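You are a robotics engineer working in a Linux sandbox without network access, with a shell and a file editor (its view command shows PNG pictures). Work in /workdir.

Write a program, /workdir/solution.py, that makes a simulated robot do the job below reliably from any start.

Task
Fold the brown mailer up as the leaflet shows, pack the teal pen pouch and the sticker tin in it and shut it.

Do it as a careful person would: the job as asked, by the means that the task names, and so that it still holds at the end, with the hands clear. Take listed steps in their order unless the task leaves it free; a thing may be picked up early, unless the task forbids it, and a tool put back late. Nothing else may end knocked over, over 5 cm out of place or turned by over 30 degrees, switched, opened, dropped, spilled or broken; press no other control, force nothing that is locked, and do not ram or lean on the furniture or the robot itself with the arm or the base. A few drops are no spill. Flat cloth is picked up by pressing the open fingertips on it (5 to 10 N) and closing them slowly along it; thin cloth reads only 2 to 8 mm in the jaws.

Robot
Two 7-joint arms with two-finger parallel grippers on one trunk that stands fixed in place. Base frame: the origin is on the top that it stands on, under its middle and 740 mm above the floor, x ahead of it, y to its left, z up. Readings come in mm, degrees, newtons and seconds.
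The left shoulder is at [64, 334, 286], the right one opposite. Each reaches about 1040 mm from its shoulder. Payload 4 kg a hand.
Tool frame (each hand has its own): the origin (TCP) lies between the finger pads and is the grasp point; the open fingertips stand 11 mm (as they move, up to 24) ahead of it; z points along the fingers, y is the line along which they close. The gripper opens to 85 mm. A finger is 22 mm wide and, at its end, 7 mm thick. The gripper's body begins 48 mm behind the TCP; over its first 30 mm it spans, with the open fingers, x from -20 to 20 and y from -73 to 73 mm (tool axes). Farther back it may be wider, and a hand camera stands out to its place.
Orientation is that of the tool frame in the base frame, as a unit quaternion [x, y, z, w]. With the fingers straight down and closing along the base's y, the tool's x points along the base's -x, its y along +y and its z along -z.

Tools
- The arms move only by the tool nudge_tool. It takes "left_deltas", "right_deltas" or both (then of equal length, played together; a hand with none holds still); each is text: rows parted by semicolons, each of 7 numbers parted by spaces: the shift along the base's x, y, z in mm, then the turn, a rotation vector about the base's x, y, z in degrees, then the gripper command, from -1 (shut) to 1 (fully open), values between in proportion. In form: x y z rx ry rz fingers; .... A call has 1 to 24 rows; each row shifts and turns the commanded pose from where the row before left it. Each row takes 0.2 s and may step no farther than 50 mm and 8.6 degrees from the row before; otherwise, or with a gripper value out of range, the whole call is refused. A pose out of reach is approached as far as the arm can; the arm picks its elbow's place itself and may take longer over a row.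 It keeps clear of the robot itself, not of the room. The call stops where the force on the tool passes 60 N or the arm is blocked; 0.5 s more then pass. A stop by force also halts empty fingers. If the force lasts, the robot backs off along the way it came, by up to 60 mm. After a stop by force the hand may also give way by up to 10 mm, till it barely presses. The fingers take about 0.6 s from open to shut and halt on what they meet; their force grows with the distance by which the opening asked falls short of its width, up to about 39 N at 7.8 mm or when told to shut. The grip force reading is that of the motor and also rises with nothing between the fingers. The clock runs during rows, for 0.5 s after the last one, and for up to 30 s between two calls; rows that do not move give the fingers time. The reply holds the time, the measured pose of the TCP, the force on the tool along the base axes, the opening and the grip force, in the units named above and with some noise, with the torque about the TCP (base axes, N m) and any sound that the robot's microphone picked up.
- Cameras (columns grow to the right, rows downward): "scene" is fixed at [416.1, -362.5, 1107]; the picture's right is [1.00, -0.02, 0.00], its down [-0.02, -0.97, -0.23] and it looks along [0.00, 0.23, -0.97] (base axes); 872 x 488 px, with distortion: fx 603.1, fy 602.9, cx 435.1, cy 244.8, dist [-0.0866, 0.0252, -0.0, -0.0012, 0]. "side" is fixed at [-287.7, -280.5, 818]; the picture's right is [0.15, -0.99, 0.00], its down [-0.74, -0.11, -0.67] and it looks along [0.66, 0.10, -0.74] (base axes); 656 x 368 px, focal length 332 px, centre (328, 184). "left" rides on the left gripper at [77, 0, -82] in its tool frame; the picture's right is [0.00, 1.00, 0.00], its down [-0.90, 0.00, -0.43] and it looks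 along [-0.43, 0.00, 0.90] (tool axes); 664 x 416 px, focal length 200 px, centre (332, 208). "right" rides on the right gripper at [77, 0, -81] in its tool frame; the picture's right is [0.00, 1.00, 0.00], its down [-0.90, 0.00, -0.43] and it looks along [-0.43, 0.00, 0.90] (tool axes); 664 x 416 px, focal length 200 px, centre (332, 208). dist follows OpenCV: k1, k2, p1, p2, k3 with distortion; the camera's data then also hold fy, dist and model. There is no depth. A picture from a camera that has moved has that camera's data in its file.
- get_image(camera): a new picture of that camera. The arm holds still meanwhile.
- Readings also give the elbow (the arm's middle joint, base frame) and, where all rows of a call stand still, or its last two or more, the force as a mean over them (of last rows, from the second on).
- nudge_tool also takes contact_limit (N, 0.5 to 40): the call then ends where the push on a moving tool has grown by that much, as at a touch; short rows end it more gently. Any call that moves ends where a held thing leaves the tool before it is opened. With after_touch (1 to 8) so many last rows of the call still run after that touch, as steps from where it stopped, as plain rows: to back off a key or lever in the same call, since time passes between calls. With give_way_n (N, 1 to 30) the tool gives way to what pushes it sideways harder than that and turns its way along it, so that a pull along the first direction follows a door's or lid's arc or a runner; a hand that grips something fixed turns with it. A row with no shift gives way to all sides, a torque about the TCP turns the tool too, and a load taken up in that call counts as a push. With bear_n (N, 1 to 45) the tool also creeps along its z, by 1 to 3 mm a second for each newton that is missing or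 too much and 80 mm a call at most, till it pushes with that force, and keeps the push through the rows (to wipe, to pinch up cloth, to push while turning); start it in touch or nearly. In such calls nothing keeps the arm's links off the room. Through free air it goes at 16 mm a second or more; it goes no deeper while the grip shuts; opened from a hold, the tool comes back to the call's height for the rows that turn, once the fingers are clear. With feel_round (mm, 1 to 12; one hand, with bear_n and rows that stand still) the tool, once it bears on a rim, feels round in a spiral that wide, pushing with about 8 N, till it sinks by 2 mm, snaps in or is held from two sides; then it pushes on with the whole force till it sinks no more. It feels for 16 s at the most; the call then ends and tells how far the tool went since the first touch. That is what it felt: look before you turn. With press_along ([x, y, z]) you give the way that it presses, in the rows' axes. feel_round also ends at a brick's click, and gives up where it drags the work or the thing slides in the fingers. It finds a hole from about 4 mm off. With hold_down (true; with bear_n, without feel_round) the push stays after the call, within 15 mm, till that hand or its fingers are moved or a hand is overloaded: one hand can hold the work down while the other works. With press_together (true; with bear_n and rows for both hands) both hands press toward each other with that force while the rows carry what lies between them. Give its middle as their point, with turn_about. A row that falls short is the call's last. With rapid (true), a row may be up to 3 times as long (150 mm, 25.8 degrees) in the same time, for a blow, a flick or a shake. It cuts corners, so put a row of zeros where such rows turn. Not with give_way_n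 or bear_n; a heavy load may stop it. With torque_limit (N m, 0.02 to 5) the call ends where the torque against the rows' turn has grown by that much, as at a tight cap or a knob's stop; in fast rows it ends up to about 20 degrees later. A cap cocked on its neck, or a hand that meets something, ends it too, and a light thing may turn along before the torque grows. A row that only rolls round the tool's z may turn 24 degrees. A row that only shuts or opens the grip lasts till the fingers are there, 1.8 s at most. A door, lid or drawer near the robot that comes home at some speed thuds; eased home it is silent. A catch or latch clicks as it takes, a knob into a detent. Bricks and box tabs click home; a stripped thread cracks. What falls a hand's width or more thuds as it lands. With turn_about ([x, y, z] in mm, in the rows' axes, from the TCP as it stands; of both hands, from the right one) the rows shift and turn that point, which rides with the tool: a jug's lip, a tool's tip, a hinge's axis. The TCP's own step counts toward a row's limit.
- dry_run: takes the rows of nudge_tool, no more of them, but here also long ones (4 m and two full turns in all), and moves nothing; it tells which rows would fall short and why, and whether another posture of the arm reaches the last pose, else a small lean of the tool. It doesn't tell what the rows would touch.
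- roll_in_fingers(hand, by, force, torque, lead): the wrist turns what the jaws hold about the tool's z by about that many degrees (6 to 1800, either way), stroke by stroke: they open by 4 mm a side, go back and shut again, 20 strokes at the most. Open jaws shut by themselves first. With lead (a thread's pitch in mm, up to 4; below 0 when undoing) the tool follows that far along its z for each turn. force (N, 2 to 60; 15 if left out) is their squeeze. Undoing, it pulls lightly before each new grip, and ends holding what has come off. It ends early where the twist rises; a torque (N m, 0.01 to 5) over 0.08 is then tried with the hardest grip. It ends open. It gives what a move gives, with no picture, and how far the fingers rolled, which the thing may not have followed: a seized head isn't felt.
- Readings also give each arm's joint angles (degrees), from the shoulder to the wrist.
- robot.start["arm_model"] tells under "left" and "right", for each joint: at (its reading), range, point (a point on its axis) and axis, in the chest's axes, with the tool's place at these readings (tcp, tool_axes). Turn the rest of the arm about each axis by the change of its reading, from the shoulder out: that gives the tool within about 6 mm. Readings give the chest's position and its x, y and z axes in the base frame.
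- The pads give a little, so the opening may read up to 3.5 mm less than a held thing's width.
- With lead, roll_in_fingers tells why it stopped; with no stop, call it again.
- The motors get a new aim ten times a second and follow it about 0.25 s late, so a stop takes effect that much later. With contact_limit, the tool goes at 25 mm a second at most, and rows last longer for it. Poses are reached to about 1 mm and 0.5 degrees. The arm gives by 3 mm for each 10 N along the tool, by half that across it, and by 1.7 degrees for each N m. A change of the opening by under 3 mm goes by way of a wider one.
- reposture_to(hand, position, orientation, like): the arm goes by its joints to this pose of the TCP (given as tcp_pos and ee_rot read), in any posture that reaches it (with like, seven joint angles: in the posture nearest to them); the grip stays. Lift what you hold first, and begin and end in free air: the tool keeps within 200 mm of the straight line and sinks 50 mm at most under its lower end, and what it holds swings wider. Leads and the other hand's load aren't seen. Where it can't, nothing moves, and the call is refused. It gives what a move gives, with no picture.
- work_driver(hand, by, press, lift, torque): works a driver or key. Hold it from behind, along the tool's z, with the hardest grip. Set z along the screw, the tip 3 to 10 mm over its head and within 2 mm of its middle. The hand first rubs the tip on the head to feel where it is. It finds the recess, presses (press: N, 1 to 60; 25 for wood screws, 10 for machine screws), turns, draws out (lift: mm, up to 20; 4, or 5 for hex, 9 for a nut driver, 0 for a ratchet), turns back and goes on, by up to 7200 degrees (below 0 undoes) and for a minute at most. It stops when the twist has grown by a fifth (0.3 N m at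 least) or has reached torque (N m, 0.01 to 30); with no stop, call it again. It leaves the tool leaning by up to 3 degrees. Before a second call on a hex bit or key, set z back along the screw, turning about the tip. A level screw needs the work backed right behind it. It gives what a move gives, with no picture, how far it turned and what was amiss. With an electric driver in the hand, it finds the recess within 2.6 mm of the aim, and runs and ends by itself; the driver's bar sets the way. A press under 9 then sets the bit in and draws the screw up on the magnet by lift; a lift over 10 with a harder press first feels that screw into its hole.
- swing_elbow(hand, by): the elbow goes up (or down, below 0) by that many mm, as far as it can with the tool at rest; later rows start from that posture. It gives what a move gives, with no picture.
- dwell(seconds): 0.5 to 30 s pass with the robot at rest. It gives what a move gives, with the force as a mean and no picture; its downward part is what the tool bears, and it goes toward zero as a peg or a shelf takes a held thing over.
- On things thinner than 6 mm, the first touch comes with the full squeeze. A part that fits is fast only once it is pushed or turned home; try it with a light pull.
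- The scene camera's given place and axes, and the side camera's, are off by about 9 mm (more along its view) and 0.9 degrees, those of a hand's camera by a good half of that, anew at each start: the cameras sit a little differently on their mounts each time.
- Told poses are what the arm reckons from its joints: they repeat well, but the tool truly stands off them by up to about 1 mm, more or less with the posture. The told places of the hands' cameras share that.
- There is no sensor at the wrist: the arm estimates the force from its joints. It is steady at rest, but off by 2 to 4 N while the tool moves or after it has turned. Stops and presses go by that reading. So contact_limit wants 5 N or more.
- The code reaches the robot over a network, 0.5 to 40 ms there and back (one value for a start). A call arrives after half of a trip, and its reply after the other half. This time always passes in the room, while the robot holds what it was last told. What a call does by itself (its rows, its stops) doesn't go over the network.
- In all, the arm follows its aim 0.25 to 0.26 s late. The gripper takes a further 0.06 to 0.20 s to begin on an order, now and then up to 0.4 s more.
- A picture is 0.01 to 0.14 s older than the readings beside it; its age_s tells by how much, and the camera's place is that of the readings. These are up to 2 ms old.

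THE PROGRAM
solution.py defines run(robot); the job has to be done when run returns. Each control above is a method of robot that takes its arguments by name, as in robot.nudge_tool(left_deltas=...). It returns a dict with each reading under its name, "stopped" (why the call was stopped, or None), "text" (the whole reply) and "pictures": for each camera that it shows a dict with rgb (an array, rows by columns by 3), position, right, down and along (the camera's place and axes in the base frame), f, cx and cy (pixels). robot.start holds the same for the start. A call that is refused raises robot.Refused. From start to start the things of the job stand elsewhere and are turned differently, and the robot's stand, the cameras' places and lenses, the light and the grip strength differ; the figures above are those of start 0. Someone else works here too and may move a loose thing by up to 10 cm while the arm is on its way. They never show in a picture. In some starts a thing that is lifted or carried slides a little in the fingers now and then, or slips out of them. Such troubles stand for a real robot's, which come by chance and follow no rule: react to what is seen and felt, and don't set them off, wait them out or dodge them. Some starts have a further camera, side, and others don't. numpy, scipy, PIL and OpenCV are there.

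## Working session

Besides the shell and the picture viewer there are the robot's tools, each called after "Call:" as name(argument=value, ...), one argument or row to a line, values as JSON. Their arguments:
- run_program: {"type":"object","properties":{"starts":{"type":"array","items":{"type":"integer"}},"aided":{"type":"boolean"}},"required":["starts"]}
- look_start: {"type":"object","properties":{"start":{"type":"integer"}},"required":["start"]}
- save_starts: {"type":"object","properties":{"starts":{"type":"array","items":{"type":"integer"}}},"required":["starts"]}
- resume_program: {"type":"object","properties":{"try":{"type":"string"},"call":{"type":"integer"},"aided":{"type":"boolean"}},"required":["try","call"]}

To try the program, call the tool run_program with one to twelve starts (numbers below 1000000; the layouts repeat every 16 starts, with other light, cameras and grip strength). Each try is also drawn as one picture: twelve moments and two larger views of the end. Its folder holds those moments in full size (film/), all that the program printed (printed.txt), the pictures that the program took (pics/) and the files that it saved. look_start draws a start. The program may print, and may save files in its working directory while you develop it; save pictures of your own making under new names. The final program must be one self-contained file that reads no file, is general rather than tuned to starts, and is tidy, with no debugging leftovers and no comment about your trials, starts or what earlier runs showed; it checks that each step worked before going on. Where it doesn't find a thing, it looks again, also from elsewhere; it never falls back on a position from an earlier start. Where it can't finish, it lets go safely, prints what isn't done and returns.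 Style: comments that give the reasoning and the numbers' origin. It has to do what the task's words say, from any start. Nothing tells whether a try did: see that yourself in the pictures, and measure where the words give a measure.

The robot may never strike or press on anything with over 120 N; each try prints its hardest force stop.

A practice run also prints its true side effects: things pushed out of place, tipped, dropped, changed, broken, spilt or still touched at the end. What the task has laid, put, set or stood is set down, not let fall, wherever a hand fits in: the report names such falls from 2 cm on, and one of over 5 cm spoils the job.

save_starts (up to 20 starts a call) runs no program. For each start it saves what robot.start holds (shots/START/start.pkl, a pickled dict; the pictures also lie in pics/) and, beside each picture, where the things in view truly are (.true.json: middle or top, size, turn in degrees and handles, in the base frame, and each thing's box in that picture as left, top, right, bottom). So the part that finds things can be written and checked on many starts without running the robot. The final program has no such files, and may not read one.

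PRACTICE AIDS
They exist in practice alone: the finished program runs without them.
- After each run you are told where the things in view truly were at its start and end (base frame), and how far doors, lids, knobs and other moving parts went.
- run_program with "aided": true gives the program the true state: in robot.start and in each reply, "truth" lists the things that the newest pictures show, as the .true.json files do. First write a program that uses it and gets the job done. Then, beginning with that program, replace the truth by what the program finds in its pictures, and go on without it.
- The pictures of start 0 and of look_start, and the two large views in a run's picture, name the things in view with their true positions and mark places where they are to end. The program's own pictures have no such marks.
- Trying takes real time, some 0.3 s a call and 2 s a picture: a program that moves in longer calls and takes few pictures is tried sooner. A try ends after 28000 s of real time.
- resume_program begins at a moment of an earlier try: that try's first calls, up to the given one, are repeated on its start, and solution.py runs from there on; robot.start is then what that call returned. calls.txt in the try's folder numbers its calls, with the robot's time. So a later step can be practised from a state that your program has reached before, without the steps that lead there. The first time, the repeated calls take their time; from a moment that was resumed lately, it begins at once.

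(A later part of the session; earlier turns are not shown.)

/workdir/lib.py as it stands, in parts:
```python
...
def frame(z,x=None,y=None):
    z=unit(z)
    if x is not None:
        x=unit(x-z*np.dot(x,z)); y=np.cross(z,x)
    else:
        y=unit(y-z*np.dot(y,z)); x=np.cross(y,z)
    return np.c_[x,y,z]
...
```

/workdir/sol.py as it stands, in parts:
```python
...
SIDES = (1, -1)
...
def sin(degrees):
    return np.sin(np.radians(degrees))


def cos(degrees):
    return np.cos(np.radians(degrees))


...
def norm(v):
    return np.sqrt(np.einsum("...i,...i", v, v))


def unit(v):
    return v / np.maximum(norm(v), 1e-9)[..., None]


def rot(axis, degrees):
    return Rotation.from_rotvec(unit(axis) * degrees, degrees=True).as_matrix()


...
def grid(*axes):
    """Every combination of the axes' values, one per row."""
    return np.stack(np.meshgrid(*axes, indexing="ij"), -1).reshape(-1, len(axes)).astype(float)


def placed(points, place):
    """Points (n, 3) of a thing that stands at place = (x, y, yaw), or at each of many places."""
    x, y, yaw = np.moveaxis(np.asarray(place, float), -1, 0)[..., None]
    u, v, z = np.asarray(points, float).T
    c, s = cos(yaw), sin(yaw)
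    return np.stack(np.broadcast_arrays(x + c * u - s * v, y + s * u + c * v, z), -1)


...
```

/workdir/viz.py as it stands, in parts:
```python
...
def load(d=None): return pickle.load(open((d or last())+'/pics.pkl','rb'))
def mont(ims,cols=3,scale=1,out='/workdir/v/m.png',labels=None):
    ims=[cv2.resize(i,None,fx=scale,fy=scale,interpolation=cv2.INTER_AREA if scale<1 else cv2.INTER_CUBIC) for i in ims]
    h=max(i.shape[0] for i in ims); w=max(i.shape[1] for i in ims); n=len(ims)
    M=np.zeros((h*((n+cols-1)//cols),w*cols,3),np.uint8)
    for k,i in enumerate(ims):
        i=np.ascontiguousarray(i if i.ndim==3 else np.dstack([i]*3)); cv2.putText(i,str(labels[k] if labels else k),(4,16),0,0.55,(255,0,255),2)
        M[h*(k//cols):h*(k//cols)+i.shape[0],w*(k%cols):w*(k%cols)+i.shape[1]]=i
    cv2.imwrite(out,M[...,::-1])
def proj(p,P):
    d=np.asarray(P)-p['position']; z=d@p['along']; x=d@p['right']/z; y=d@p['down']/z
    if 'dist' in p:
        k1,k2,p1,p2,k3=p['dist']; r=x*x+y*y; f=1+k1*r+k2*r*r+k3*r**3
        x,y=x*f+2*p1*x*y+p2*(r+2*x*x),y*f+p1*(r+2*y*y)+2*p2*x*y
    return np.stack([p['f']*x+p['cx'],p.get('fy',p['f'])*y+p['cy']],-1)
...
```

Call:
run_program(
  starts=[1,8,9,10,11,12,13,14,15],
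)

```text
start 1: the program ran to its end; ended at 15 s after 7 calls; force stops 0; side effects: none; picture: runs/030_start1/film.png
truly, at the start (base frame, mm): brown mailer middle [252.0, -183.0, 2.0], turned 125.0 degrees; teal pen pouch middle [182.0, -568.0, 11.0], turned -44.0 degrees; brown mailer inside top [249.0, -186.0, 3.0], turned 125.0 degrees; sticker tin middle [260.0, 86.0, 9.0], turned 59.0 degrees; brown mailer left front ear middle [392.0, -233.0, 2.0], turned to -0.0 degrees (shut 90.0, open 0.0); brown mailer front wall middle [324.0, -133.0, 2.0], turned to 0.0 degrees (shut 90.0, open 0.0); brown mailer right front ear middle [255.0, -35.0, 2.0], turned to -0.0 degrees (shut 90.0, open 0.0); brown mailer left outer wall middle [326.0, -290.0, 2.0], turned to -0.0 degrees (shut 90.0, open 0.0); brown mailer left wall top middle [346.0, -319.0, 2.0], turned to -0.0 degrees (shut 90.0, open 0.0); brown mailer left inner wall middle [366.0, -347.0, 2.0], turned to -0.0 degrees (shut 90.0, open 0.0); brown mailer left lid wing middle [172.0, -374.0, 2.0], turned to 0.0 degrees (shut 90.0, open 0.0)
truly, at the end (base frame, mm): brown mailer middle [252.0, -183.0, 2.0], turned 125.0 degrees; teal pen pouch middle [182.0, -568.0, 11.0], turned -44.0 degrees; brown mailer inside top [249.0, -186.0, 3.0], turned 125.0 degrees; sticker tin middle [260.0, 86.0, 9.0], turned 59.0 degrees; brown mailer left front ear middle [392.0, -233.0, 2.0], turned to -0.0 degrees (shut 90.0, open 0.0); brown mailer left outer wall middle [326.0, -290.0, 2.0], turned to -0.0 degrees (shut 90.0, open 0.0); brown mailer left wall top middle [346.0, -319.0, 2.0], turned to -0.0 degrees (shut 90.0, open 0.0); brown mailer left inner wall middle [366.0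, -347.0, 2.0], turned to -0.0 degrees (shut 90.0, open 0.0); brown mailer front wall middle [324.0, -133.0, 2.0], turned to 0.0 degrees (shut 90.0, open 0.0); brown mailer left back ear middle [250.0, -331.0, 2.0], turned to 0.0 degrees (shut 90.0, open 0.0); brown mailer back wall middle [180.0, -234.0, 2.0], turned to -0.0 degrees (shut 90.0, open 0.0)
truly, parts that move: brown mailer left front ear turns from 90 (shut) to 0 (open) degrees: -0 at the start, -0 to -0 on the way, -0 at the end; brown mailer front wall turns from 90 (shut) to 0 (open) degrees: 0 at the start, 0 to 0 on the way, 0 at the end; brown mailer right front ear turns from 90 (shut) to 0 (open) degrees: -0 at the start, -0 to -0 on the way, -0 at the end; brown mailer left outer wall turns from 90 (shut) to 0 (open) degrees: -0 at the start, -0 to -0 on the way, -0 at the end; brown mailer left wall top turns from 90 (shut) to 0 (open) degrees: -0 at the start, -0 to -0 on the way, -0 at the end; brown mailer left inner wall turns from 90 (shut) to 0 (open) degrees: -0 at the start, -0 to -0 on the way, -0 at the end; brown mailer left lid wing turns from 90 (shut) to 0 (open) degrees: 0 at the start, 0 to 0 on the way, 0 at the end; brown mailer left back ear turns from 90 (shut) to 0 (open) degrees: 0 at the start, 0 to 0 on the way, 0 at the end
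15.1 1860 23

start 8: the program ran to its end; ended at 18 s after 7 calls; force stops 0; side effects: none; picture: runs/030_start8/film.png
truly, at the start (base frame, mm): brown mailer middle [202.0, 75.0, 2.0], turned 116.0 degrees; teal pen pouch middle [155.0, -310.0, 11.0], turned 9.0 degrees; brown mailer inside top [198.0, 73.0, 3.0], turned 116.0 degrees; sticker tin middle [214.0, 342.0, 9.0], turned -158.0 degrees; brown mailer left front ear middle [332.0, 5.0, 2.0], turned to -0.0 degrees (shut 90.0, open 0.0); brown mailer left wall top middle [274.0, -74.0, 2.0], turned to 0.0 degrees (shut 90.0, open 0.0); brown mailer left outer wall middle [259.0, -42.0, 2.0], turned to -0.0 degrees (shut 90.0, open 0.0); brown mailer left inner wall middle [289.0, -104.0, 2.0], turned to 0.0 degrees (shut 90.0, open 0.0); brown mailer front wall middle [281.0, 113.0, 2.0], turned to 0.0 degrees (shut 90.0, open 0.0); brown mailer left back ear middle [177.0, -71.0, 2.0], turned to 0.0 degrees (shut 90.0, open 0.0); brown mailer back wall middle [123.0, 36.0, 2.0], turned to -0.0 degrees (shut 90.0, open 0.0); brown mailer right front ear middle [227.0, 220.0, 2.0], turned to -0.0 degrees (shut 90.0, open 0.0); brown mailer left lid wing middle [93.0, -101.0, 2.0], turned to 0.0 degrees (shut 90.0, open 0.0); brown mailer right outer wall middle [145.0, 191.0, 2.0], turned to -0.0 degrees (shut 90.0, open 0.0); brown mailer lid middle [45.0, -2.0, 2.0], turned to -0.0 degrees (shut 90.0, open 0.0); brown mailer right back ear middle [72.0, 144.0, 2.0], turned to 0.0 degrees (shut 90.0, open 0.0)
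truly, at the end (base frame, mm): brown mailer middle [202.0, 75.0, 2.0], turned 116.0 degrees; teal pen pouch middle [155.0, -310.0, 11.0], turned 9.0 degrees; brown mailer inside top [198.0, 73.0, 3.0], turned 116.0 degrees; sticker tin middle [214.0, 342.0, 9.0], turned -158.0 degrees; brown mailer right front ear middle [227.0, 220.0, 2.0], turned to -0.0 degrees (shut 90.0, open 0.0); brown mailer front wall middle [281.0, 113.0, 2.0], turned to 0.0 degrees (shut 90.0, open 0.0); brown mailer left inner wall middle [289.0, -104.0, 2.0], turned to 0.0 degrees (shut 90.0, open 0.0)
truly, parts that move: brown mailer left front ear turns from 90 (shut) to 0 (open) degrees: -0 at the start, -0 to -0 on the way, -0 at the end; brown mailer left wall top turns from 90 (shut) to 0 (open) degrees: 0 at the start, 0 to 0 on the way, 0 at the end; brown mailer left outer wall turns from 90 (shut) to 0 (open) degrees: -0 at the start, -0 to -0 on the way, -0 at the end; brown mailer left inner wall turns from 90 (shut) to 0 (open) degrees: 0 at the start, 0 to 0 on the way, 0 at the end; brown mailer front wall turns from 90 (shut) to 0 (open) degrees: 0 at the start, 0 to 0 on the way, 0 at the end; brown mailer left back ear turns from 90 (shut) to 0 (open) degrees: 0 at the start, 0 to 0 on the way, 0 at the end; brown mailer back wall turns from 90 (shut) to 0 (open) degrees: -0 at the start, -0 to -0 on the way, -0 at the end; brown mailer right front ear turns from 90 (shut) to 0 (open) degrees: -0 at the start, -0 to -0 on the way, -0 at the end
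17.9 1860 27

start 9: the program ran to its end; ended at 15 s after 7 calls; force stops 0; side effects: none; picture: runs/030_start9/film.png
truly, at the start (base frame, mm): brown mailer middle [217.0, -244.0, 2.0], turned 80.0 degrees; teal pen pouch middle [206.0, -594.0, 11.0], turned -146.0 degrees; brown mailer inside top [213.0, -244.0, 3.0], turned 80.0 degrees; sticker tin middle [109.0, 46.0, 9.0], turned -131.0 degrees; brown mailer right front ear middle [323.0, -141.0, 2.0], turned to -0.0 degrees (shut 90.0, open 0.0); brown mailer right inner wall middle [252.0, -48.0, 2.0], turned to 0.0 degrees (shut 90.0, open 0.0); brown mailer right wall top middle [246.0, -82.0, 2.0], turned to 0.0 degrees (shut 90.0, open 0.0); brown mailer right outer wall middle [239.0, -116.0, 2.0], turned to -0.0 degrees (shut 90.0, open 0.0); brown mailer front wall middle [303.0, -260.0, 2.0], turned to 0.0 degrees (shut 90.0, open 0.0); brown mailer left inner wall middle [182.0, -440.0, 2.0], turned to 0.0 degrees (shut 90.0, open 0.0)
truly, at the end (base frame, mm): brown mailer middle [217.0, -244.0, 2.0], turned 80.0 degrees; teal pen pouch middle [206.0, -594.0, 11.0], turned -146.0 degrees; brown mailer inside top [213.0, -244.0, 3.0], turned 80.0 degrees; sticker tin middle [109.0, 46.0, 9.0], turned -131.0 degrees; brown mailer front wall middle [303.0, -260.0, 2.0], turned to 0.0 degrees (shut 90.0, open 0.0); brown mailer right front ear middle [323.0, -141.0, 2.0], turned to -0.0 degrees (shut 90.0, open 0.0); brown mailer left front ear middle [281.0, -378.0, 2.0], turned to -0.0 degrees (shut 90.0, open 0.0); brown mailer right outer wall middle [239.0, -116.0, 2.0], turned to -0.0 degrees (shut 90.0, open 0.0)
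truly, parts that move: brown mailer right front ear turns from 90 (shut) to 0 (open) degrees: -0 at the start, -0 to -0 on the way, -0 at the end; brown mailer right inner wall turns from 90 (shut) to 0 (open) degrees: 0 at the start, 0 to 0 on the way, 0 at the end; brown mailer right wall top turns from 90 (shut) to 0 (open) degrees: 0 at the start, 0 to 0 on the way, 0 at the end; brown mailer right outer wall turns from 90 (shut) to 0 (open) degrees: -0 at the start, -0 to -0 on the way, -0 at the end; brown mailer front wall turns from 90 (shut) to 0 (open) degrees: 0 at the start, 0 to 0 on the way, 0 at the end; brown mailer left inner wall turns from 90 (shut) to 0 (open) degrees: 0 at the start, 0 to 0 on the way, 0 at the end; brown mailer left front ear turns from 90 (shut) to 0 (open) degrees: -0 at the start, -0 to -0 on the way, -0 at the end
14.8 1862 23

start 10: the program ran to its end; ended at 16 s after 7 calls; force stops 0; side effects: none; picture: runs/030_start10/film.png
truly, at the start (base frame, mm): brown mailer middle [220.0, -52.0, 2.0], turned 100.0 degrees; teal pen pouch middle [231.0, -424.0, 11.0], turned -42.0 degrees; brown mailer inside top [216.0, -53.0, 3.0], turned 100.0 degrees; sticker tin middle [217.0, 341.0, 9.0], turned -146.0 degrees; brown mailer right front ear middle [285.0, 81.0, 2.0], turned to -0.0 degrees (shut 90.0, open 0.0); brown mailer front wall middle [307.0, -37.0, 2.0], turned to 0.0 degrees (shut 90.0, open 0.0); brown mailer left front ear middle [327.0, -155.0, 2.0], turned to -0.0 degrees (shut 90.0, open 0.0)
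truly, at the end (base frame, mm): brown mailer middle [220.0, -52.0, 2.0], turned 100.0 degrees; teal pen pouch middle [231.0, -424.0, 11.0], turned -42.0 degrees; brown mailer inside top [216.0, -53.0, 3.0], turned 100.0 degrees; sticker tin middle [217.0, 341.0, 9.0], turned -146.0 degrees; brown mailer left front ear middle [327.0, -155.0, 2.0], turned to -0.0 degrees (shut 90.0, open 0.0); brown mailer left inner wall middle [255.0, -248.0, 2.0], turned to 0.0 degrees (shut 90.0, open 0.0); brown mailer left wall top middle [249.0, -214.0, 2.0], turned to 0.0 degrees (shut 90.0, open 0.0); brown mailer left outer wall middle [243.0, -180.0, 2.0], turned to -0.0 degrees (shut 90.0, open 0.0); brown mailer right front ear middle [285.0, 81.0, 2.0], turned to -0.0 degrees (shut 90.0, open 0.0)
truly, parts that move: brown mailer right front ear turns from 90 (shut) to 0 (open) degrees: -0 at the start, -0 to -0 on the way, -0 at the end; brown mailer front wall turns from 90 (shut) to 0 (open) degrees: 0 at the start, 0 to 0 on the way, 0 at the end; brown mailer left front ear turns from 90 (shut) to 0 (open) degrees: -0 at the start, -0 to -0 on the way, -0 at the end; brown mailer left inner wall turns from 90 (shut) to 0 (open) degrees: 0 at the start, 0 to 0 on the way, 0 at the end; brown mailer left wall top turns from 90 (shut) to 0 (open) degrees: 0 at the start, 0 to 0 on the way, 0 at the end; brown mailer left outer wall turns from 90 (shut) to 0 (open) degrees: -0 at the start, -0 to -0 on the way, -0 at the end
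16.2 1933 19

start 11: the program ran to its end; ended at 16 s after 7 calls; force stops 0; side effects: none; picture: runs/030_start11/film.png
truly, at the start (base frame, mm): brown mailer middle [254.0, -154.0, 2.0], turned 115.0 degrees; teal pen pouch middle [228.0, -517.0, 11.0], turned -48.0 degrees; brown mailer inside top [250.0, -155.0, 3.0], turned 115.0 degrees; sticker tin middle [145.0, 171.0, 9.0], turned 133.0 degrees; brown mailer front wall middle [333.0, -117.0, 2.0], turned to 0.0 degrees (shut 90.0, open 0.0); brown mailer right front ear middle [282.0, -8.0, 2.0], turned to -0.0 degrees (shut 90.0, open 0.0); brown mailer left front ear middle [382.0, -226.0, 2.0], turned to -0.0 degrees (shut 90.0, open 0.0); brown mailer right outer wall middle [199.0, -36.0, 2.0], turned to -0.0 degrees (shut 90.0, open 0.0); brown mailer right wall top middle [184.0, -4.0, 2.0], turned to 0.0 degrees (shut 90.0, open 0.0); brown mailer right inner wall middle [170.0, 27.0, 2.0], turned to 0.0 degrees (shut 90.0, open 0.0); brown mailer left outer wall middle [308.0, -272.0, 2.0], turned to -0.0 degrees (shut 90.0, open 0.0); brown mailer back wall middle [173.0, -191.0, 2.0], turned to -0.0 degrees (shut 90.0, open 0.0); brown mailer right back ear middle [125.0, -81.0, 2.0], turned to 0.0 degrees (shut 90.0, open 0.0); brown mailer left wall top middle [323.0, -303.0, 2.0], turned to 0.0 degrees (shut 90.0, open 0.0); brown mailer left inner wall middle [337.0, -334.0, 2.0], turned to 0.0 degrees (shut 90.0, open 0.0); brown mailer left back ear middle [225.0, -299.0, 2.0], turned to 0.0 degrees (shut 90.0, open 0.0)
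truly, at the end (base frame, mm): brown mailer middle [254.0, -154.0, 2.0], turned 115.0 degrees; teal pen pouch middle [228.0, -517.0, 11.0], turned -48.0 degrees; brown mailer inside top [250.0, -155.0, 3.0], turned 115.0 degrees; sticker tin middle [145.0, 171.0, 9.0], turned 133.0 degrees; brown mailer left front ear middle [382.0, -226.0, 2.0], turned to -0.0 degrees (shut 90.0, open 0.0); brown mailer left wall top middle [323.0, -303.0, 2.0], turned to 0.0 degrees (shut 90.0, open 0.0); brown mailer left outer wall middle [308.0, -272.0, 2.0], turned to -0.0 degrees (shut 90.0, open 0.0); brown mailer left inner wall middle [337.0, -334.0, 2.0], turned to 0.0 degrees (shut 90.0, open 0.0); brown mailer front wall middle [333.0, -117.0, 2.0], turned to 0.0 degrees (shut 90.0, open 0.0); brown mailer left back ear middle [225.0, -299.0, 2.0], turned to 0.0 degrees (shut 90.0, open 0.0)
truly, parts that move: brown mailer front wall turns from 90 (shut) to 0 (open) degrees: 0 at the start, 0 to 0 on the way, 0 at the end; brown mailer right front ear turns from 90 (shut) to 0 (open) degrees: -0 at the start, -0 to -0 on the way, -0 at the end; brown mailer left front ear turns from 90 (shut) to 0 (open) degrees: -0 at the start, -0 to -0 on the way, -0 at the end; brown mailer right outer wall turns from 90 (shut) to 0 (open) degrees: -0 at the start, -0 to -0 on the way, -0 at the end; brown mailer right wall top turns from 90 (shut) to 0 (open) degrees: 0 at the start, 0 to 0 on the way, 0 at the end; brown mailer right inner wall turns from 90 (shut) to 0 (open) degrees: 0 at the start, 0 to 0 on the way, 0 at the end; brown mailer left outer wall turns from 90 (shut) to 0 (open) degrees: -0 at the start, -0 to -0 on the way, -0 at the end; brown mailer back wall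 turns from 90 (shut) to 0 (open) degrees: -0 at the start, -0 to -0 on the way, -0 at the end
16.1 1904 21

start 12: the program ran to its end; ended at 17 s after 7 calls; force stops 0; side effects: none; picture: runs/030_start12/film.png
truly, at the start (base frame, mm): brown mailer middle [244.0, 123.0, 2.0], turned 116.0 degrees; teal pen pouch middle [200.0, -290.0, 11.0], turned -169.0 degrees; brown mailer inside top [240.0, 121.0, 3.0], turned 116.0 degrees; sticker tin middle [254.0, 371.0, 9.0], turned -120.0 degrees; brown mailer left front ear middle [374.0, 53.0, 2.0], turned to -0.0 degrees (shut 90.0, open 0.0); brown mailer left wall top middle [316.0, -25.0, 2.0], turned to 0.0 degrees (shut 90.0, open 0.0); brown mailer left outer wall middle [301.0, 6.0, 2.0], turned to -0.0 degrees (shut 90.0, open 0.0); brown mailer left inner wall middle [331.0, -56.0, 2.0], turned to 0.0 degrees (shut 90.0, open 0.0); brown mailer front wall middle [323.0, 161.0, 2.0], turned to 0.0 degrees (shut 90.0, open 0.0); brown mailer left back ear middle [218.0, -23.0, 2.0], turned to 0.0 degrees (shut 90.0, open 0.0); brown mailer back wall middle [165.0, 85.0, 2.0], turned to -0.0 degrees (shut 90.0, open 0.0); brown mailer left lid wing middle [135.0, -52.0, 2.0], turned to 0.0 degrees (shut 90.0, open 0.0); brown mailer right front ear middle [270.0, 269.0, 2.0], turned to -0.0 degrees (shut 90.0, open 0.0); brown mailer right outer wall middle [187.0, 240.0, 2.0], turned to -0.0 degrees (shut 90.0, open 0.0); brown mailer lid middle [87.0, 47.0, 2.0], turned to -0.0 degrees (shut 90.0, open 0.0); brown mailer right back ear middle [114.0, 193.0, 2.0], turned to 0.0 degrees (shut 90.0, open 0.0)
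truly, at the end (base frame, mm): brown mailer middle [244.0, 123.0, 2.0], turned 116.0 degrees; teal pen pouch middle [200.0, -290.0, 11.0], turned -169.0 degrees; brown mailer inside top [240.0, 121.0, 3.0], turned 116.0 degrees; sticker tin middle [254.0, 371.0, 9.0], turned -120.0 degrees; brown mailer right front ear middle [270.0, 269.0, 2.0], turned to -0.0 degrees (shut 90.0, open 0.0); brown mailer front wall middle [323.0, 161.0, 2.0], turned to 0.0 degrees (shut 90.0, open 0.0); brown mailer right outer wall middle [187.0, 240.0, 2.0], turned to -0.0 degrees (shut 90.0, open 0.0); brown mailer left front ear middle [374.0, 53.0, 2.0], turned to -0.0 degrees (shut 90.0, open 0.0); brown mailer right wall top middle [172.0, 272.0, 2.0], turned to 0.0 degrees (shut 90.0, open 0.0)
truly, parts that move: brown mailer left front ear turns from 90 (shut) to 0 (open) degrees: -0 at the start, -0 to -0 on the way, -0 at the end; brown mailer left wall top turns from 90 (shut) to 0 (open) degrees: 0 at the start, 0 to 0 on the way, 0 at the end; brown mailer left outer wall turns from 90 (shut) to 0 (open) degrees: -0 at the start, -0 to -0 on the way, -0 at the end; brown mailer left inner wall turns from 90 (shut) to 0 (open) degrees: 0 at the start, 0 to 0 on the way, 0 at the end; brown mailer front wall turns from 90 (shut) to 0 (open) degrees: 0 at the start, 0 to 0 on the way, 0 at the end; brown mailer left back ear turns from 90 (shut) to 0 (open) degrees: 0 at the start, 0 to 0 on the way, 0 at the end; brown mailer back wall turns from 90 (shut) to 0 (open) degrees: -0 at the start, -0 to -0 on the way, -0 at the end; brown mailer left lid wing turns from 90 (shut) to 0 (open) degrees: 0 at the start, 0 to 0 on the way, 0 at the end
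16.7 1903 22

start 13: the program ran to its end; ended at 15 s after 7 calls; force stops 0; side effects: none; picture: runs/030_start13/film.png
truly, at the start (base frame, mm): brown mailer middle [232.0, -146.0, 2.0], turned 102.0 degrees; teal pen pouch middle [177.0, -606.0, 11.0], turned -32.0 degrees; brown mailer inside top [228.0, -147.0, 3.0], turned 102.0 degrees; sticker tin middle [120.0, 110.0, 9.0], turned 75.0 degrees; brown mailer front wall middle [318.0, -128.0, 2.0], turned to 0.0 degrees (shut 90.0, open 0.0); brown mailer right front ear middle [292.0, -11.0, 2.0], turned to -0.0 degrees (shut 90.0, open 0.0); brown mailer left front ear middle [342.0, -246.0, 2.0], turned to -0.0 degrees (shut 90.0, open 0.0)
truly, at the end (base frame, mm): brown mailer middle [232.0, -146.0, 2.0], turned 102.0 degrees; teal pen pouch middle [177.0, -606.0, 11.0], turned -32.0 degrees; brown mailer inside top [228.0, -147.0, 3.0], turned 102.0 degrees; sticker tin middle [120.0, 110.0, 9.0], turned 75.0 degrees; brown mailer left front ear middle [342.0, -246.0, 2.0], turned to -0.0 degrees (shut 90.0, open 0.0); brown mailer left outer wall middle [259.0, -274.0, 2.0], turned to -0.0 degrees (shut 90.0, open 0.0); brown mailer left wall top middle [266.0, -308.0, 2.0], turned to 0.0 degrees (shut 90.0, open 0.0); brown mailer left inner wall middle [273.0, -341.0, 2.0], turned to 0.0 degrees (shut 90.0, open 0.0); brown mailer front wall middle [318.0, -128.0, 2.0], turned to 0.0 degrees (shut 90.0, open 0.0); brown mailer left back ear middle [172.0, -282.0, 2.0], turned to 0.0 degrees (shut 90.0, open 0.0)
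truly, parts that move: brown mailer front wall turns from 90 (shut) to 0 (open) degrees: 0 at the start, 0 to 0 on the way, 0 at the end; brown mailer right front ear turns from 90 (shut) to 0 (open) degrees: -0 at the start, -0 to -0 on the way, -0 at the end; brown mailer left front ear turns from 90 (shut) to 0 (open) degrees: -0 at the start, -0 to -0 on the way, -0 at the end; brown mailer left outer wall turns from 90 (shut) to 0 (open) degrees: -0 at the start, -0 to -0 on the way, -0 at the end; brown mailer left wall top turns from 90 (shut) to 0 (open) degrees: 0 at the start, 0 to 0 on the way, 0 at the end; brown mailer left inner wall turns from 90 (shut) to 0 (open) degrees: 0 at the start, 0 to 0 on the way, 0 at the end; brown mailer left back ear turns from 90 (shut) to 0 (open) degrees: 0 at the start, 0 to 0 on the way, 0 at the end
14.6 1898 19

start 14: the program ran to its end; ended at 15 s after 7 calls; force stops 0; side effects: none; picture: runs/030_start14/film.png
truly, at the start (base frame, mm): brown mailer middle [138.0, 160.0, 2.0], turned 129.0 degrees; teal pen pouch middle [72.0, 545.0, 11.0], turned 164.0 degrees; brown mailer inside top [135.0, 157.0, 3.0], turned 129.0 degrees; sticker tin middle [37.0, -133.0, 9.0], turned -142.0 degrees; mailer leaflet middle [454.0, 195.0, 133.0], turned -73.0 degrees; brown mailer left inner wall middle [264.0, 6.0, 2.0], turned to 0.0 degrees (shut 90.0, open 0.0); brown mailer left front ear middle [281.0, 122.0, 2.0], turned to -0.0 degrees (shut 90.0, open 0.0); brown mailer left wall top middle [242.0, 32.0, 2.0], turned to 0.0 degrees (shut 90.0, open 0.0); brown mailer left outer wall middle [220.0, 59.0, 2.0], turned to -0.0 degrees (shut 90.0, open 0.0); brown mailer left back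 ear middle [147.0, 12.0, 2.0], turned to 0.0 degrees (shut 90.0, open 0.0); brown mailer front wall middle [206.0, 215.0, 2.0], turned to 0.0 degrees (shut 90.0, open 0.0); brown mailer left lid wing middle [72.0, -36.0, 2.0], turned to 0.0 degrees (shut 90.0, open 0.0); brown mailer back wall middle [70.0, 104.0, 2.0], turned to -0.0 degrees (shut 90.0, open 0.0); brown mailer right front ear middle [129.0, 308.0, 2.0], turned to -0.0 degrees (shut 90.0, open 0.0); brown mailer lid middle [3.0, 50.0, 2.0], turned to -0.0 degrees (shut 90.0, open 0.0)
truly, at the end (base frame, mm): brown mailer middle [138.0, 160.0, 2.0], turned 129.0 degrees; teal pen pouch middle [72.0, 545.0, 11.0], turned 164.0 degrees; brown mailer inside top [135.0, 157.0, 3.0], turned 129.0 degrees; sticker tin middle [37.0, -133.0, 9.0], turned -142.0 degrees; mailer leaflet middle [454.0, 195.0, 133.0], turned -73.0 degrees; brown mailer left front ear middle [281.0, 122.0, 2.0], turned to -0.0 degrees (shut 90.0, open 0.0); brown mailer front wall middle [206.0, 215.0, 2.0], turned to 0.0 degrees (shut 90.0, open 0.0)
truly, parts that move: brown mailer left inner wall turns from 90 (shut) to 0 (open) degrees: 0 at the start, 0 to 0 on the way, 0 at the end; brown mailer left front ear turns from 90 (shut) to 0 (open) degrees: -0 at the start, -0 to -0 on the way, -0 at the end; brown mailer left wall top turns from 90 (shut) to 0 (open) degrees: 0 at the start, 0 to 0 on the way, 0 at the end; brown mailer left outer wall turns from 90 (shut) to 0 (open) degrees: -0 at the start, -0 to -0 on the way, -0 at the end; brown mailer left back ear turns from 90 (shut) to 0 (open) degrees: 0 at the start, 0 to 0 on the way, 0 at the end; brown mailer front wall turns from 90 (shut) to 0 (open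) degrees: 0 at the start, 0 to 0 on the way, 0 at the end; brown mailer left lid wing turns from 90 (shut) to 0 (open) degrees: 0 at the start, 0 to 0 on the way, 0 at the end; brown mailer back wall turns from 90 (shut) to 0 (open) degrees: -0 at the start, -0 to -0 on the way, -0 at the end
14.4 1903 21

start 15: the program ran to its end; ended at 19 s after 7 calls; force stops 0; side effects: none; picture: runs/030_start15/film.png
truly, at the start (base frame, mm): brown mailer middle [253.0, 16.0, 2.0], turned 121.0 degrees; teal pen pouch middle [186.0, -298.0, 11.0], turned 10.0 degrees; brown mailer inside top [250.0, 13.0, 3.0], turned 121.0 degrees; sticker tin middle [270.0, 236.0, 9.0], turned 99.0 degrees; brown mailer front wall middle [328.0, 61.0, 2.0], turned to 0.0 degrees (shut 90.0, open 0.0); brown mailer right front ear middle [265.0, 163.0, 2.0], turned to -0.0 degrees (shut 90.0, open 0.0); brown mailer left inner wall middle [356.0, -155.0, 2.0], turned to 0.0 degrees (shut 90.0, open 0.0); brown mailer left wall top middle [338.0, -126.0, 2.0], turned to 0.0 degrees (shut 90.0, open 0.0); brown mailer left front ear middle [389.0, -42.0, 2.0], turned to -0.0 degrees (shut 90.0, open 0.0); brown mailer left outer wall middle [320.0, -96.0, 2.0], turned to -0.0 degrees (shut 90.0, open 0.0); brown mailer right outer wall middle [186.0, 127.0, 2.0], turned to -0.0 degrees (shut 90.0, open 0.0); brown mailer left back ear middle [241.0, -132.0, 2.0], turned to 0.0 degrees (shut 90.0, open 0.0); brown mailer right wall top middle [168.0, 157.0, 2.0], turned to 0.0 degrees (shut 90.0, open 0.0); brown mailer right inner wall middle [150.0, 186.0, 2.0], turned to 0.0 degrees (shut 90.0, open 0.0); brown mailer back wall middle [178.0, -30.0,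 2.0], turned to -0.0 degrees (shut 90.0, open 0.0); brown mailer left lid wing middle [160.0, -169.0, 2.0], turned to 0.0 degrees (shut 90.0, open 0.0)
truly, at the end (base frame, mm): brown mailer middle [253.0, 16.0, 2.0], turned 121.0 degrees; teal pen pouch middle [186.0, -298.0, 11.0], turned 10.0 degrees; brown mailer inside top [250.0, 13.0, 3.0], turned 121.0 degrees; sticker tin middle [270.0, 236.0, 9.0], turned 99.0 degrees; brown mailer left inner wall middle [356.0, -155.0, 2.0], turned to 0.0 degrees (shut 90.0, open 0.0); brown mailer left wall top middle [338.0, -126.0, 2.0], turned to 0.0 degrees (shut 90.0, open 0.0); brown mailer right front ear middle [265.0, 163.0, 2.0], turned to -0.0 degrees (shut 90.0, open 0.0); brown mailer left outer wall middle [320.0, -96.0, 2.0], turned to -0.0 degrees (shut 90.0, open 0.0); brown mailer left back ear middle [241.0, -132.0, 2.0], turned to 0.0 degrees (shut 90.0, open 0.0); brown mailer front wall middle [328.0, 61.0, 2.0], turned to 0.0 degrees (shut 90.0, open 0.0)
truly, parts that move: brown mailer front wall turns from 90 (shut) to 0 (open) degrees: 0 at the start, 0 to 0 on the way, 0 at the end; brown mailer right front ear turns from 90 (shut) to 0 (open) degrees: -0 at the start, -0 to -0 on the way, -0 at the end; brown mailer left inner wall turns from 90 (shut) to 0 (open) degrees: 0 at the start, 0 to 0 on the way, 0 at the end; brown mailer left wall top turns from 90 (shut) to 0 (open) degrees: 0 at the start, 0 to 0 on the way, 0 at the end; brown mailer left front ear turns from 90 (shut) to 0 (open) degrees: -0 at the start, -0 to -0 on the way, -0 at the end; brown mailer left outer wall turns from 90 (shut) to 0 (open) degrees: -0 at the start, -0 to -0 on the way, -0 at the end; brown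 mailer right outer wall turns from 90 (shut) to 0 (open) degrees: -0 at the start, -0 to -0 on the way, -0 at the end; brown mailer left back ear turns from 90 (shut) to 0 (open) degrees: 0 at the start, 0 to 0 on the way, 0 at the end
18.4 1860 27
```

```bash
cd /workdir && cat > src/20_blank.py <<'E'
# ---------------------------------------------------------------------------- the mailer

# The die cut, measured on the flat blank. Creases lie in the middle of the 3 mm card.
HALF_CARD = 1.5
WALL_V, EAR_U, SIDE_U, WING_U = 56.6, 95, 98.3, 87  # creases, from the middle of the floor
WALL, LID = 62.9, 108.8  # height of a wall, depth of the lid
RIM_V = WALL_V + WALL
EAR_END, SIDE_END = 146, 230

Panel = namedtuple("Panel", "parent outward crease outline")


def die_cut():
    """The panels by name, parents first. Outlines run along the cut edges and the creases."""
    def both_halves(half):
        return [(-u, v) for u, v in half[::-1]] + half

    notch = [(10 * sin(a), -RIM_V + 10 * cos(a)) for a in (15, 50, 90)]
    ear = [(EAR_U, 59.5), (EAR_END, 59.5), (EAR_END, 102), (120, 115.5), (EAR_U, 117.5)]
    wing = [(WING_U, 122), (104, 127), (120, 138), (133, 154), (141, 172), (141, 207),
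            (WING_U, 225)]
    inner = [(168.1, 54), (SIDE_END, 51), (SIDE_END, 38), (232, 37), (232, 22), (SIDE_END, 21)]
    tuck_v = RIM_V + LID
    panels = {
        "floor": Panel(None, Y, 0, both_halves([(SIDE_U, -WALL_V), (SIDE_U, WALL_V)])),
        "front": Panel("floor", -Y, WALL_V,
                       both_halves(notch + [(EAR_U, -RIM_V), (EAR_U, -WALL_V)])),
        "back": Panel("floor", Y, WALL_V, both_halves([(EAR_U, WALL_V), (EAR_U, RIM_V)])),
        "lid": Panel("back", Y, RIM_V, both_halves([(WING_U, RIM_V), (WING_U, tuck_v)])),
        "tuck": Panel("lid", Y, tuck_v,
                      both_halves([(83, tuck_v), (83, 266), (80, 276), (73, 283), (63, 286)])),
    }
    for s in SIDES:
        for name, parent, crease, outline in (
                ("front ear", "front", EAR_U, [(u, -v) for u, v in ear]),
                ("back ear", "back", EAR_U, ear),
                ("wing", "lid", WING_U, wing),
                ("outer", "floor", SIDE_U, [(SIDE_U, -58), (161.3, -58), (161.3, 58), (SIDE_U, 58)]),
                ("top", ("outer", s), 161.3, [(161.3, -58), (168.1, -58), (168.1, 58), (161.3, 58)]),
                ("inner", ("top", s), 168.1, inner + [(u, -v) for u, v in inner[::-1]])):
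            panels[name, s] = Panel(parent, s * X, crease, [(s * u, v) for u, v in outline])
    return panels


PANELS = die_cut()
NAMES = list(PANELS)
FLAT = dict.fromkeys(NAMES, 0.0)


def label_map():
    """Each square mm of the flat blank, at [v + 300, u + 300], holds its panel's number."""
    labels = np.full((600, 600), -1, np.int32)
    for number, panel in enumerate(PANELS.values()):
        cv2.fillPoly(labels, [np.int32(np.round(panel.outline)) + 300], number)
    return labels


LABELS = label_map()


def panel_at(points):
    column, row = np.moveaxis(np.clip(points[..., :2] + 300.5, 0, 599).astype(int), -1, 0)
    return LABELS[row, column]


def edge_samples(pitch=7):
    """Points along all panel outlines: panel number, place and outward direction."""
    samples = []
    for number, panel in enumerate(PANELS.values()):
        corners = np.c_[panel.outline, np.full(len(panel.outline), HALF_CARD)]
        sense = np.sign(cv2.contourArea(np.float32(panel.outline), True))
        for a, b in zip(corners, np.roll(corners, -1, 0)):
            count = int(round(norm(b - a) / pitch))
            samples += [(number, a + (b - a) * (k + 0.5) / count, sense * unit(np.cross(b - a, Z)))
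                        for k in range(count)]
    return map(np.array, zip(*samples))


EDGE_PANEL, EDGE_POINT, EDGE_OUT = edge_samples()
EDGE_NEXT = panel_at(EDGE_POINT + 3 * EDGE_OUT)  # the panel across a crease or slit, else -1


def panel_frames(folds):
    """Rotations and shifts that take the panels from the flat blank to the folded box."""
    frames = {None: (np.eye(3), np.zeros(3))}
    for name, panel in PANELS.items():
        R, t = frames[panel.parent]
        turn = rot(np.cross(panel.outward, Z), folds[name])
        pivot = panel.crease * panel.outward + HALF_CARD * Z
        frames[name] = R @ turn, t + R @ (pivot - turn @ pivot)
    return [np.array([frames[name][k] for name in NAMES]) for k in (0, 1)]


def box_edges(folds):
    """The edge samples of the folded box, in the box frame."""
    R, t = panel_frames(folds)
    return np.einsum("nij,nj->ni", R[EDGE_PANEL], EDGE_POINT) + t[EDGE_PANEL]


E
cat > data.py <<'E'
import pickle,glob,json,numpy as np,cv2,viz
np.set_printoptions(precision=1,suppress=True,linewidth=190)
def survey(i): return pickle.load(open(sorted(glob.glob(f'/workdir/runs/0[23]*_start{i}/survey.pkl'))[-1],'rb'))
def truth(i):
    T={}
    for f in glob.glob(f'/workdir/shots/{i%16}/pics/*.true.json'):
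        for t in json.load(open(f))['things']: T[t['name']]=t
    return {k:np.array([*T[n]['centre'][:2],T[n]['yaw']]) for k,n in dict(box='brown mailer',pouch='teal pen pouch',tin='sticker tin',leaflet='mailer leaflet').items() if n in T}
E
./mk; cat > t1.py <<'E'
from sol import *; from data import *
D=[];S=np.zeros((3,3)); TB=[]
g=grid(np.arange(-290,291,3),np.arange(-100,291,3),[2]); m=(LABELS>=0).astype(np.uint8)
ins=cv2.erode(m,np.ones((41,41)))[(g[:,1]+300).astype(int),(g[:,0]+300).astype(int)]>0; out=cv2.dilate(m,np.ones((51,51)))[(g[:,1]+300).astype(int),(g[:,0]+300).astype(int)]==0
for i in range(16):
    for c,p in survey(i)[1]['pictures'].items():
        if c=='side': continue
        l=np.log(cv2.GaussianBlur(p['rgb'].astype('f4'),(0,0),0.8)+1); f=np.dstack([l[...,0]-l[...,1],l[...,1]-l[...,2],l[...,1]])
        uv=viz.proj(p,placed(g,truth(i)['box'])); ok=(uv>0).all(1)&(uv[:,0]<f.shape[1]-1)&(uv[:,1]<f.shape[0]-1); uv=np.where(ok[:,None],uv,0).astype(int); F=f[uv[:,1],uv[:,0]]
        ok&=(F[:,1]>0.18)&(F[:,0]<0.35)&(F[:,2]>4)
        A,B=F[ok&ins],F[ok&out]
        if min(len(A),len(B))<500: continue
        D.append(np.median(A,0)-np.median(B,0)); S+=np.cov(A.T)+np.cov(B.T); TB.append(np.median(B,0))
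np.set_printoptions(precision=3)
D=np.array(D); TB=np.array(TB); S/=2*len(D); print(len(D),'diff',D.mean(0),D.std(0),'table',TB.mean(0),TB.min(0),TB.max(0))
for k in (2,3):
    w=np.linalg.solve(S[:k,:k],D.mean(0)[:k]); w/=w@D.mean(0)[:k]; print(w,np.sqrt(w@S[:k,:k]@w),(D[:,:k]@w).std(),(TB[:,:k]@w).std())
w=np.linalg.solve(S[:2,:2],D.mean(0)[:2]); w/=w@D.mean(0)[:2]
L=['021_start4/pics/052_left','021_start4/pics/083_left','021_start4/pics/103_left','022_start4/pics/132_left','024_start4/pics/177_left','028_start4/pics/267_left']; ims=[]
for n in L:
    l=np.log(cv2.GaussianBlur(cv2.imread('runs/'+n+'.png')[...,::-1].astype('f4'),(0,0),0.8)+4); f=w[0]*(l[...,0]-l[...,1])+w[1]*(l[...,1]-l[...,2])
    ims.append(cv2.applyColorMap(np.uint8(np.clip(f*50+40,0,255)),cv2.COLORMAP_TURBO)[...,::-1])
viz.mont(ims,3,0.8)
E
python3 t1.py
```

```text
48 diff [ 0.041  0.022 -0.1  ] [0.007 0.014 0.081] table [0.127 0.264 5.189] [0.053 0.201 4.834] [0.225 0.339 5.399]
[29.114 -9.177] 0.3948738352356156 0.19581640177561285 0.8058711237292939
[28.657 -9.211 -0.195] 0.3940452461138605 0.19844525577347993 0.7984613246947035
```

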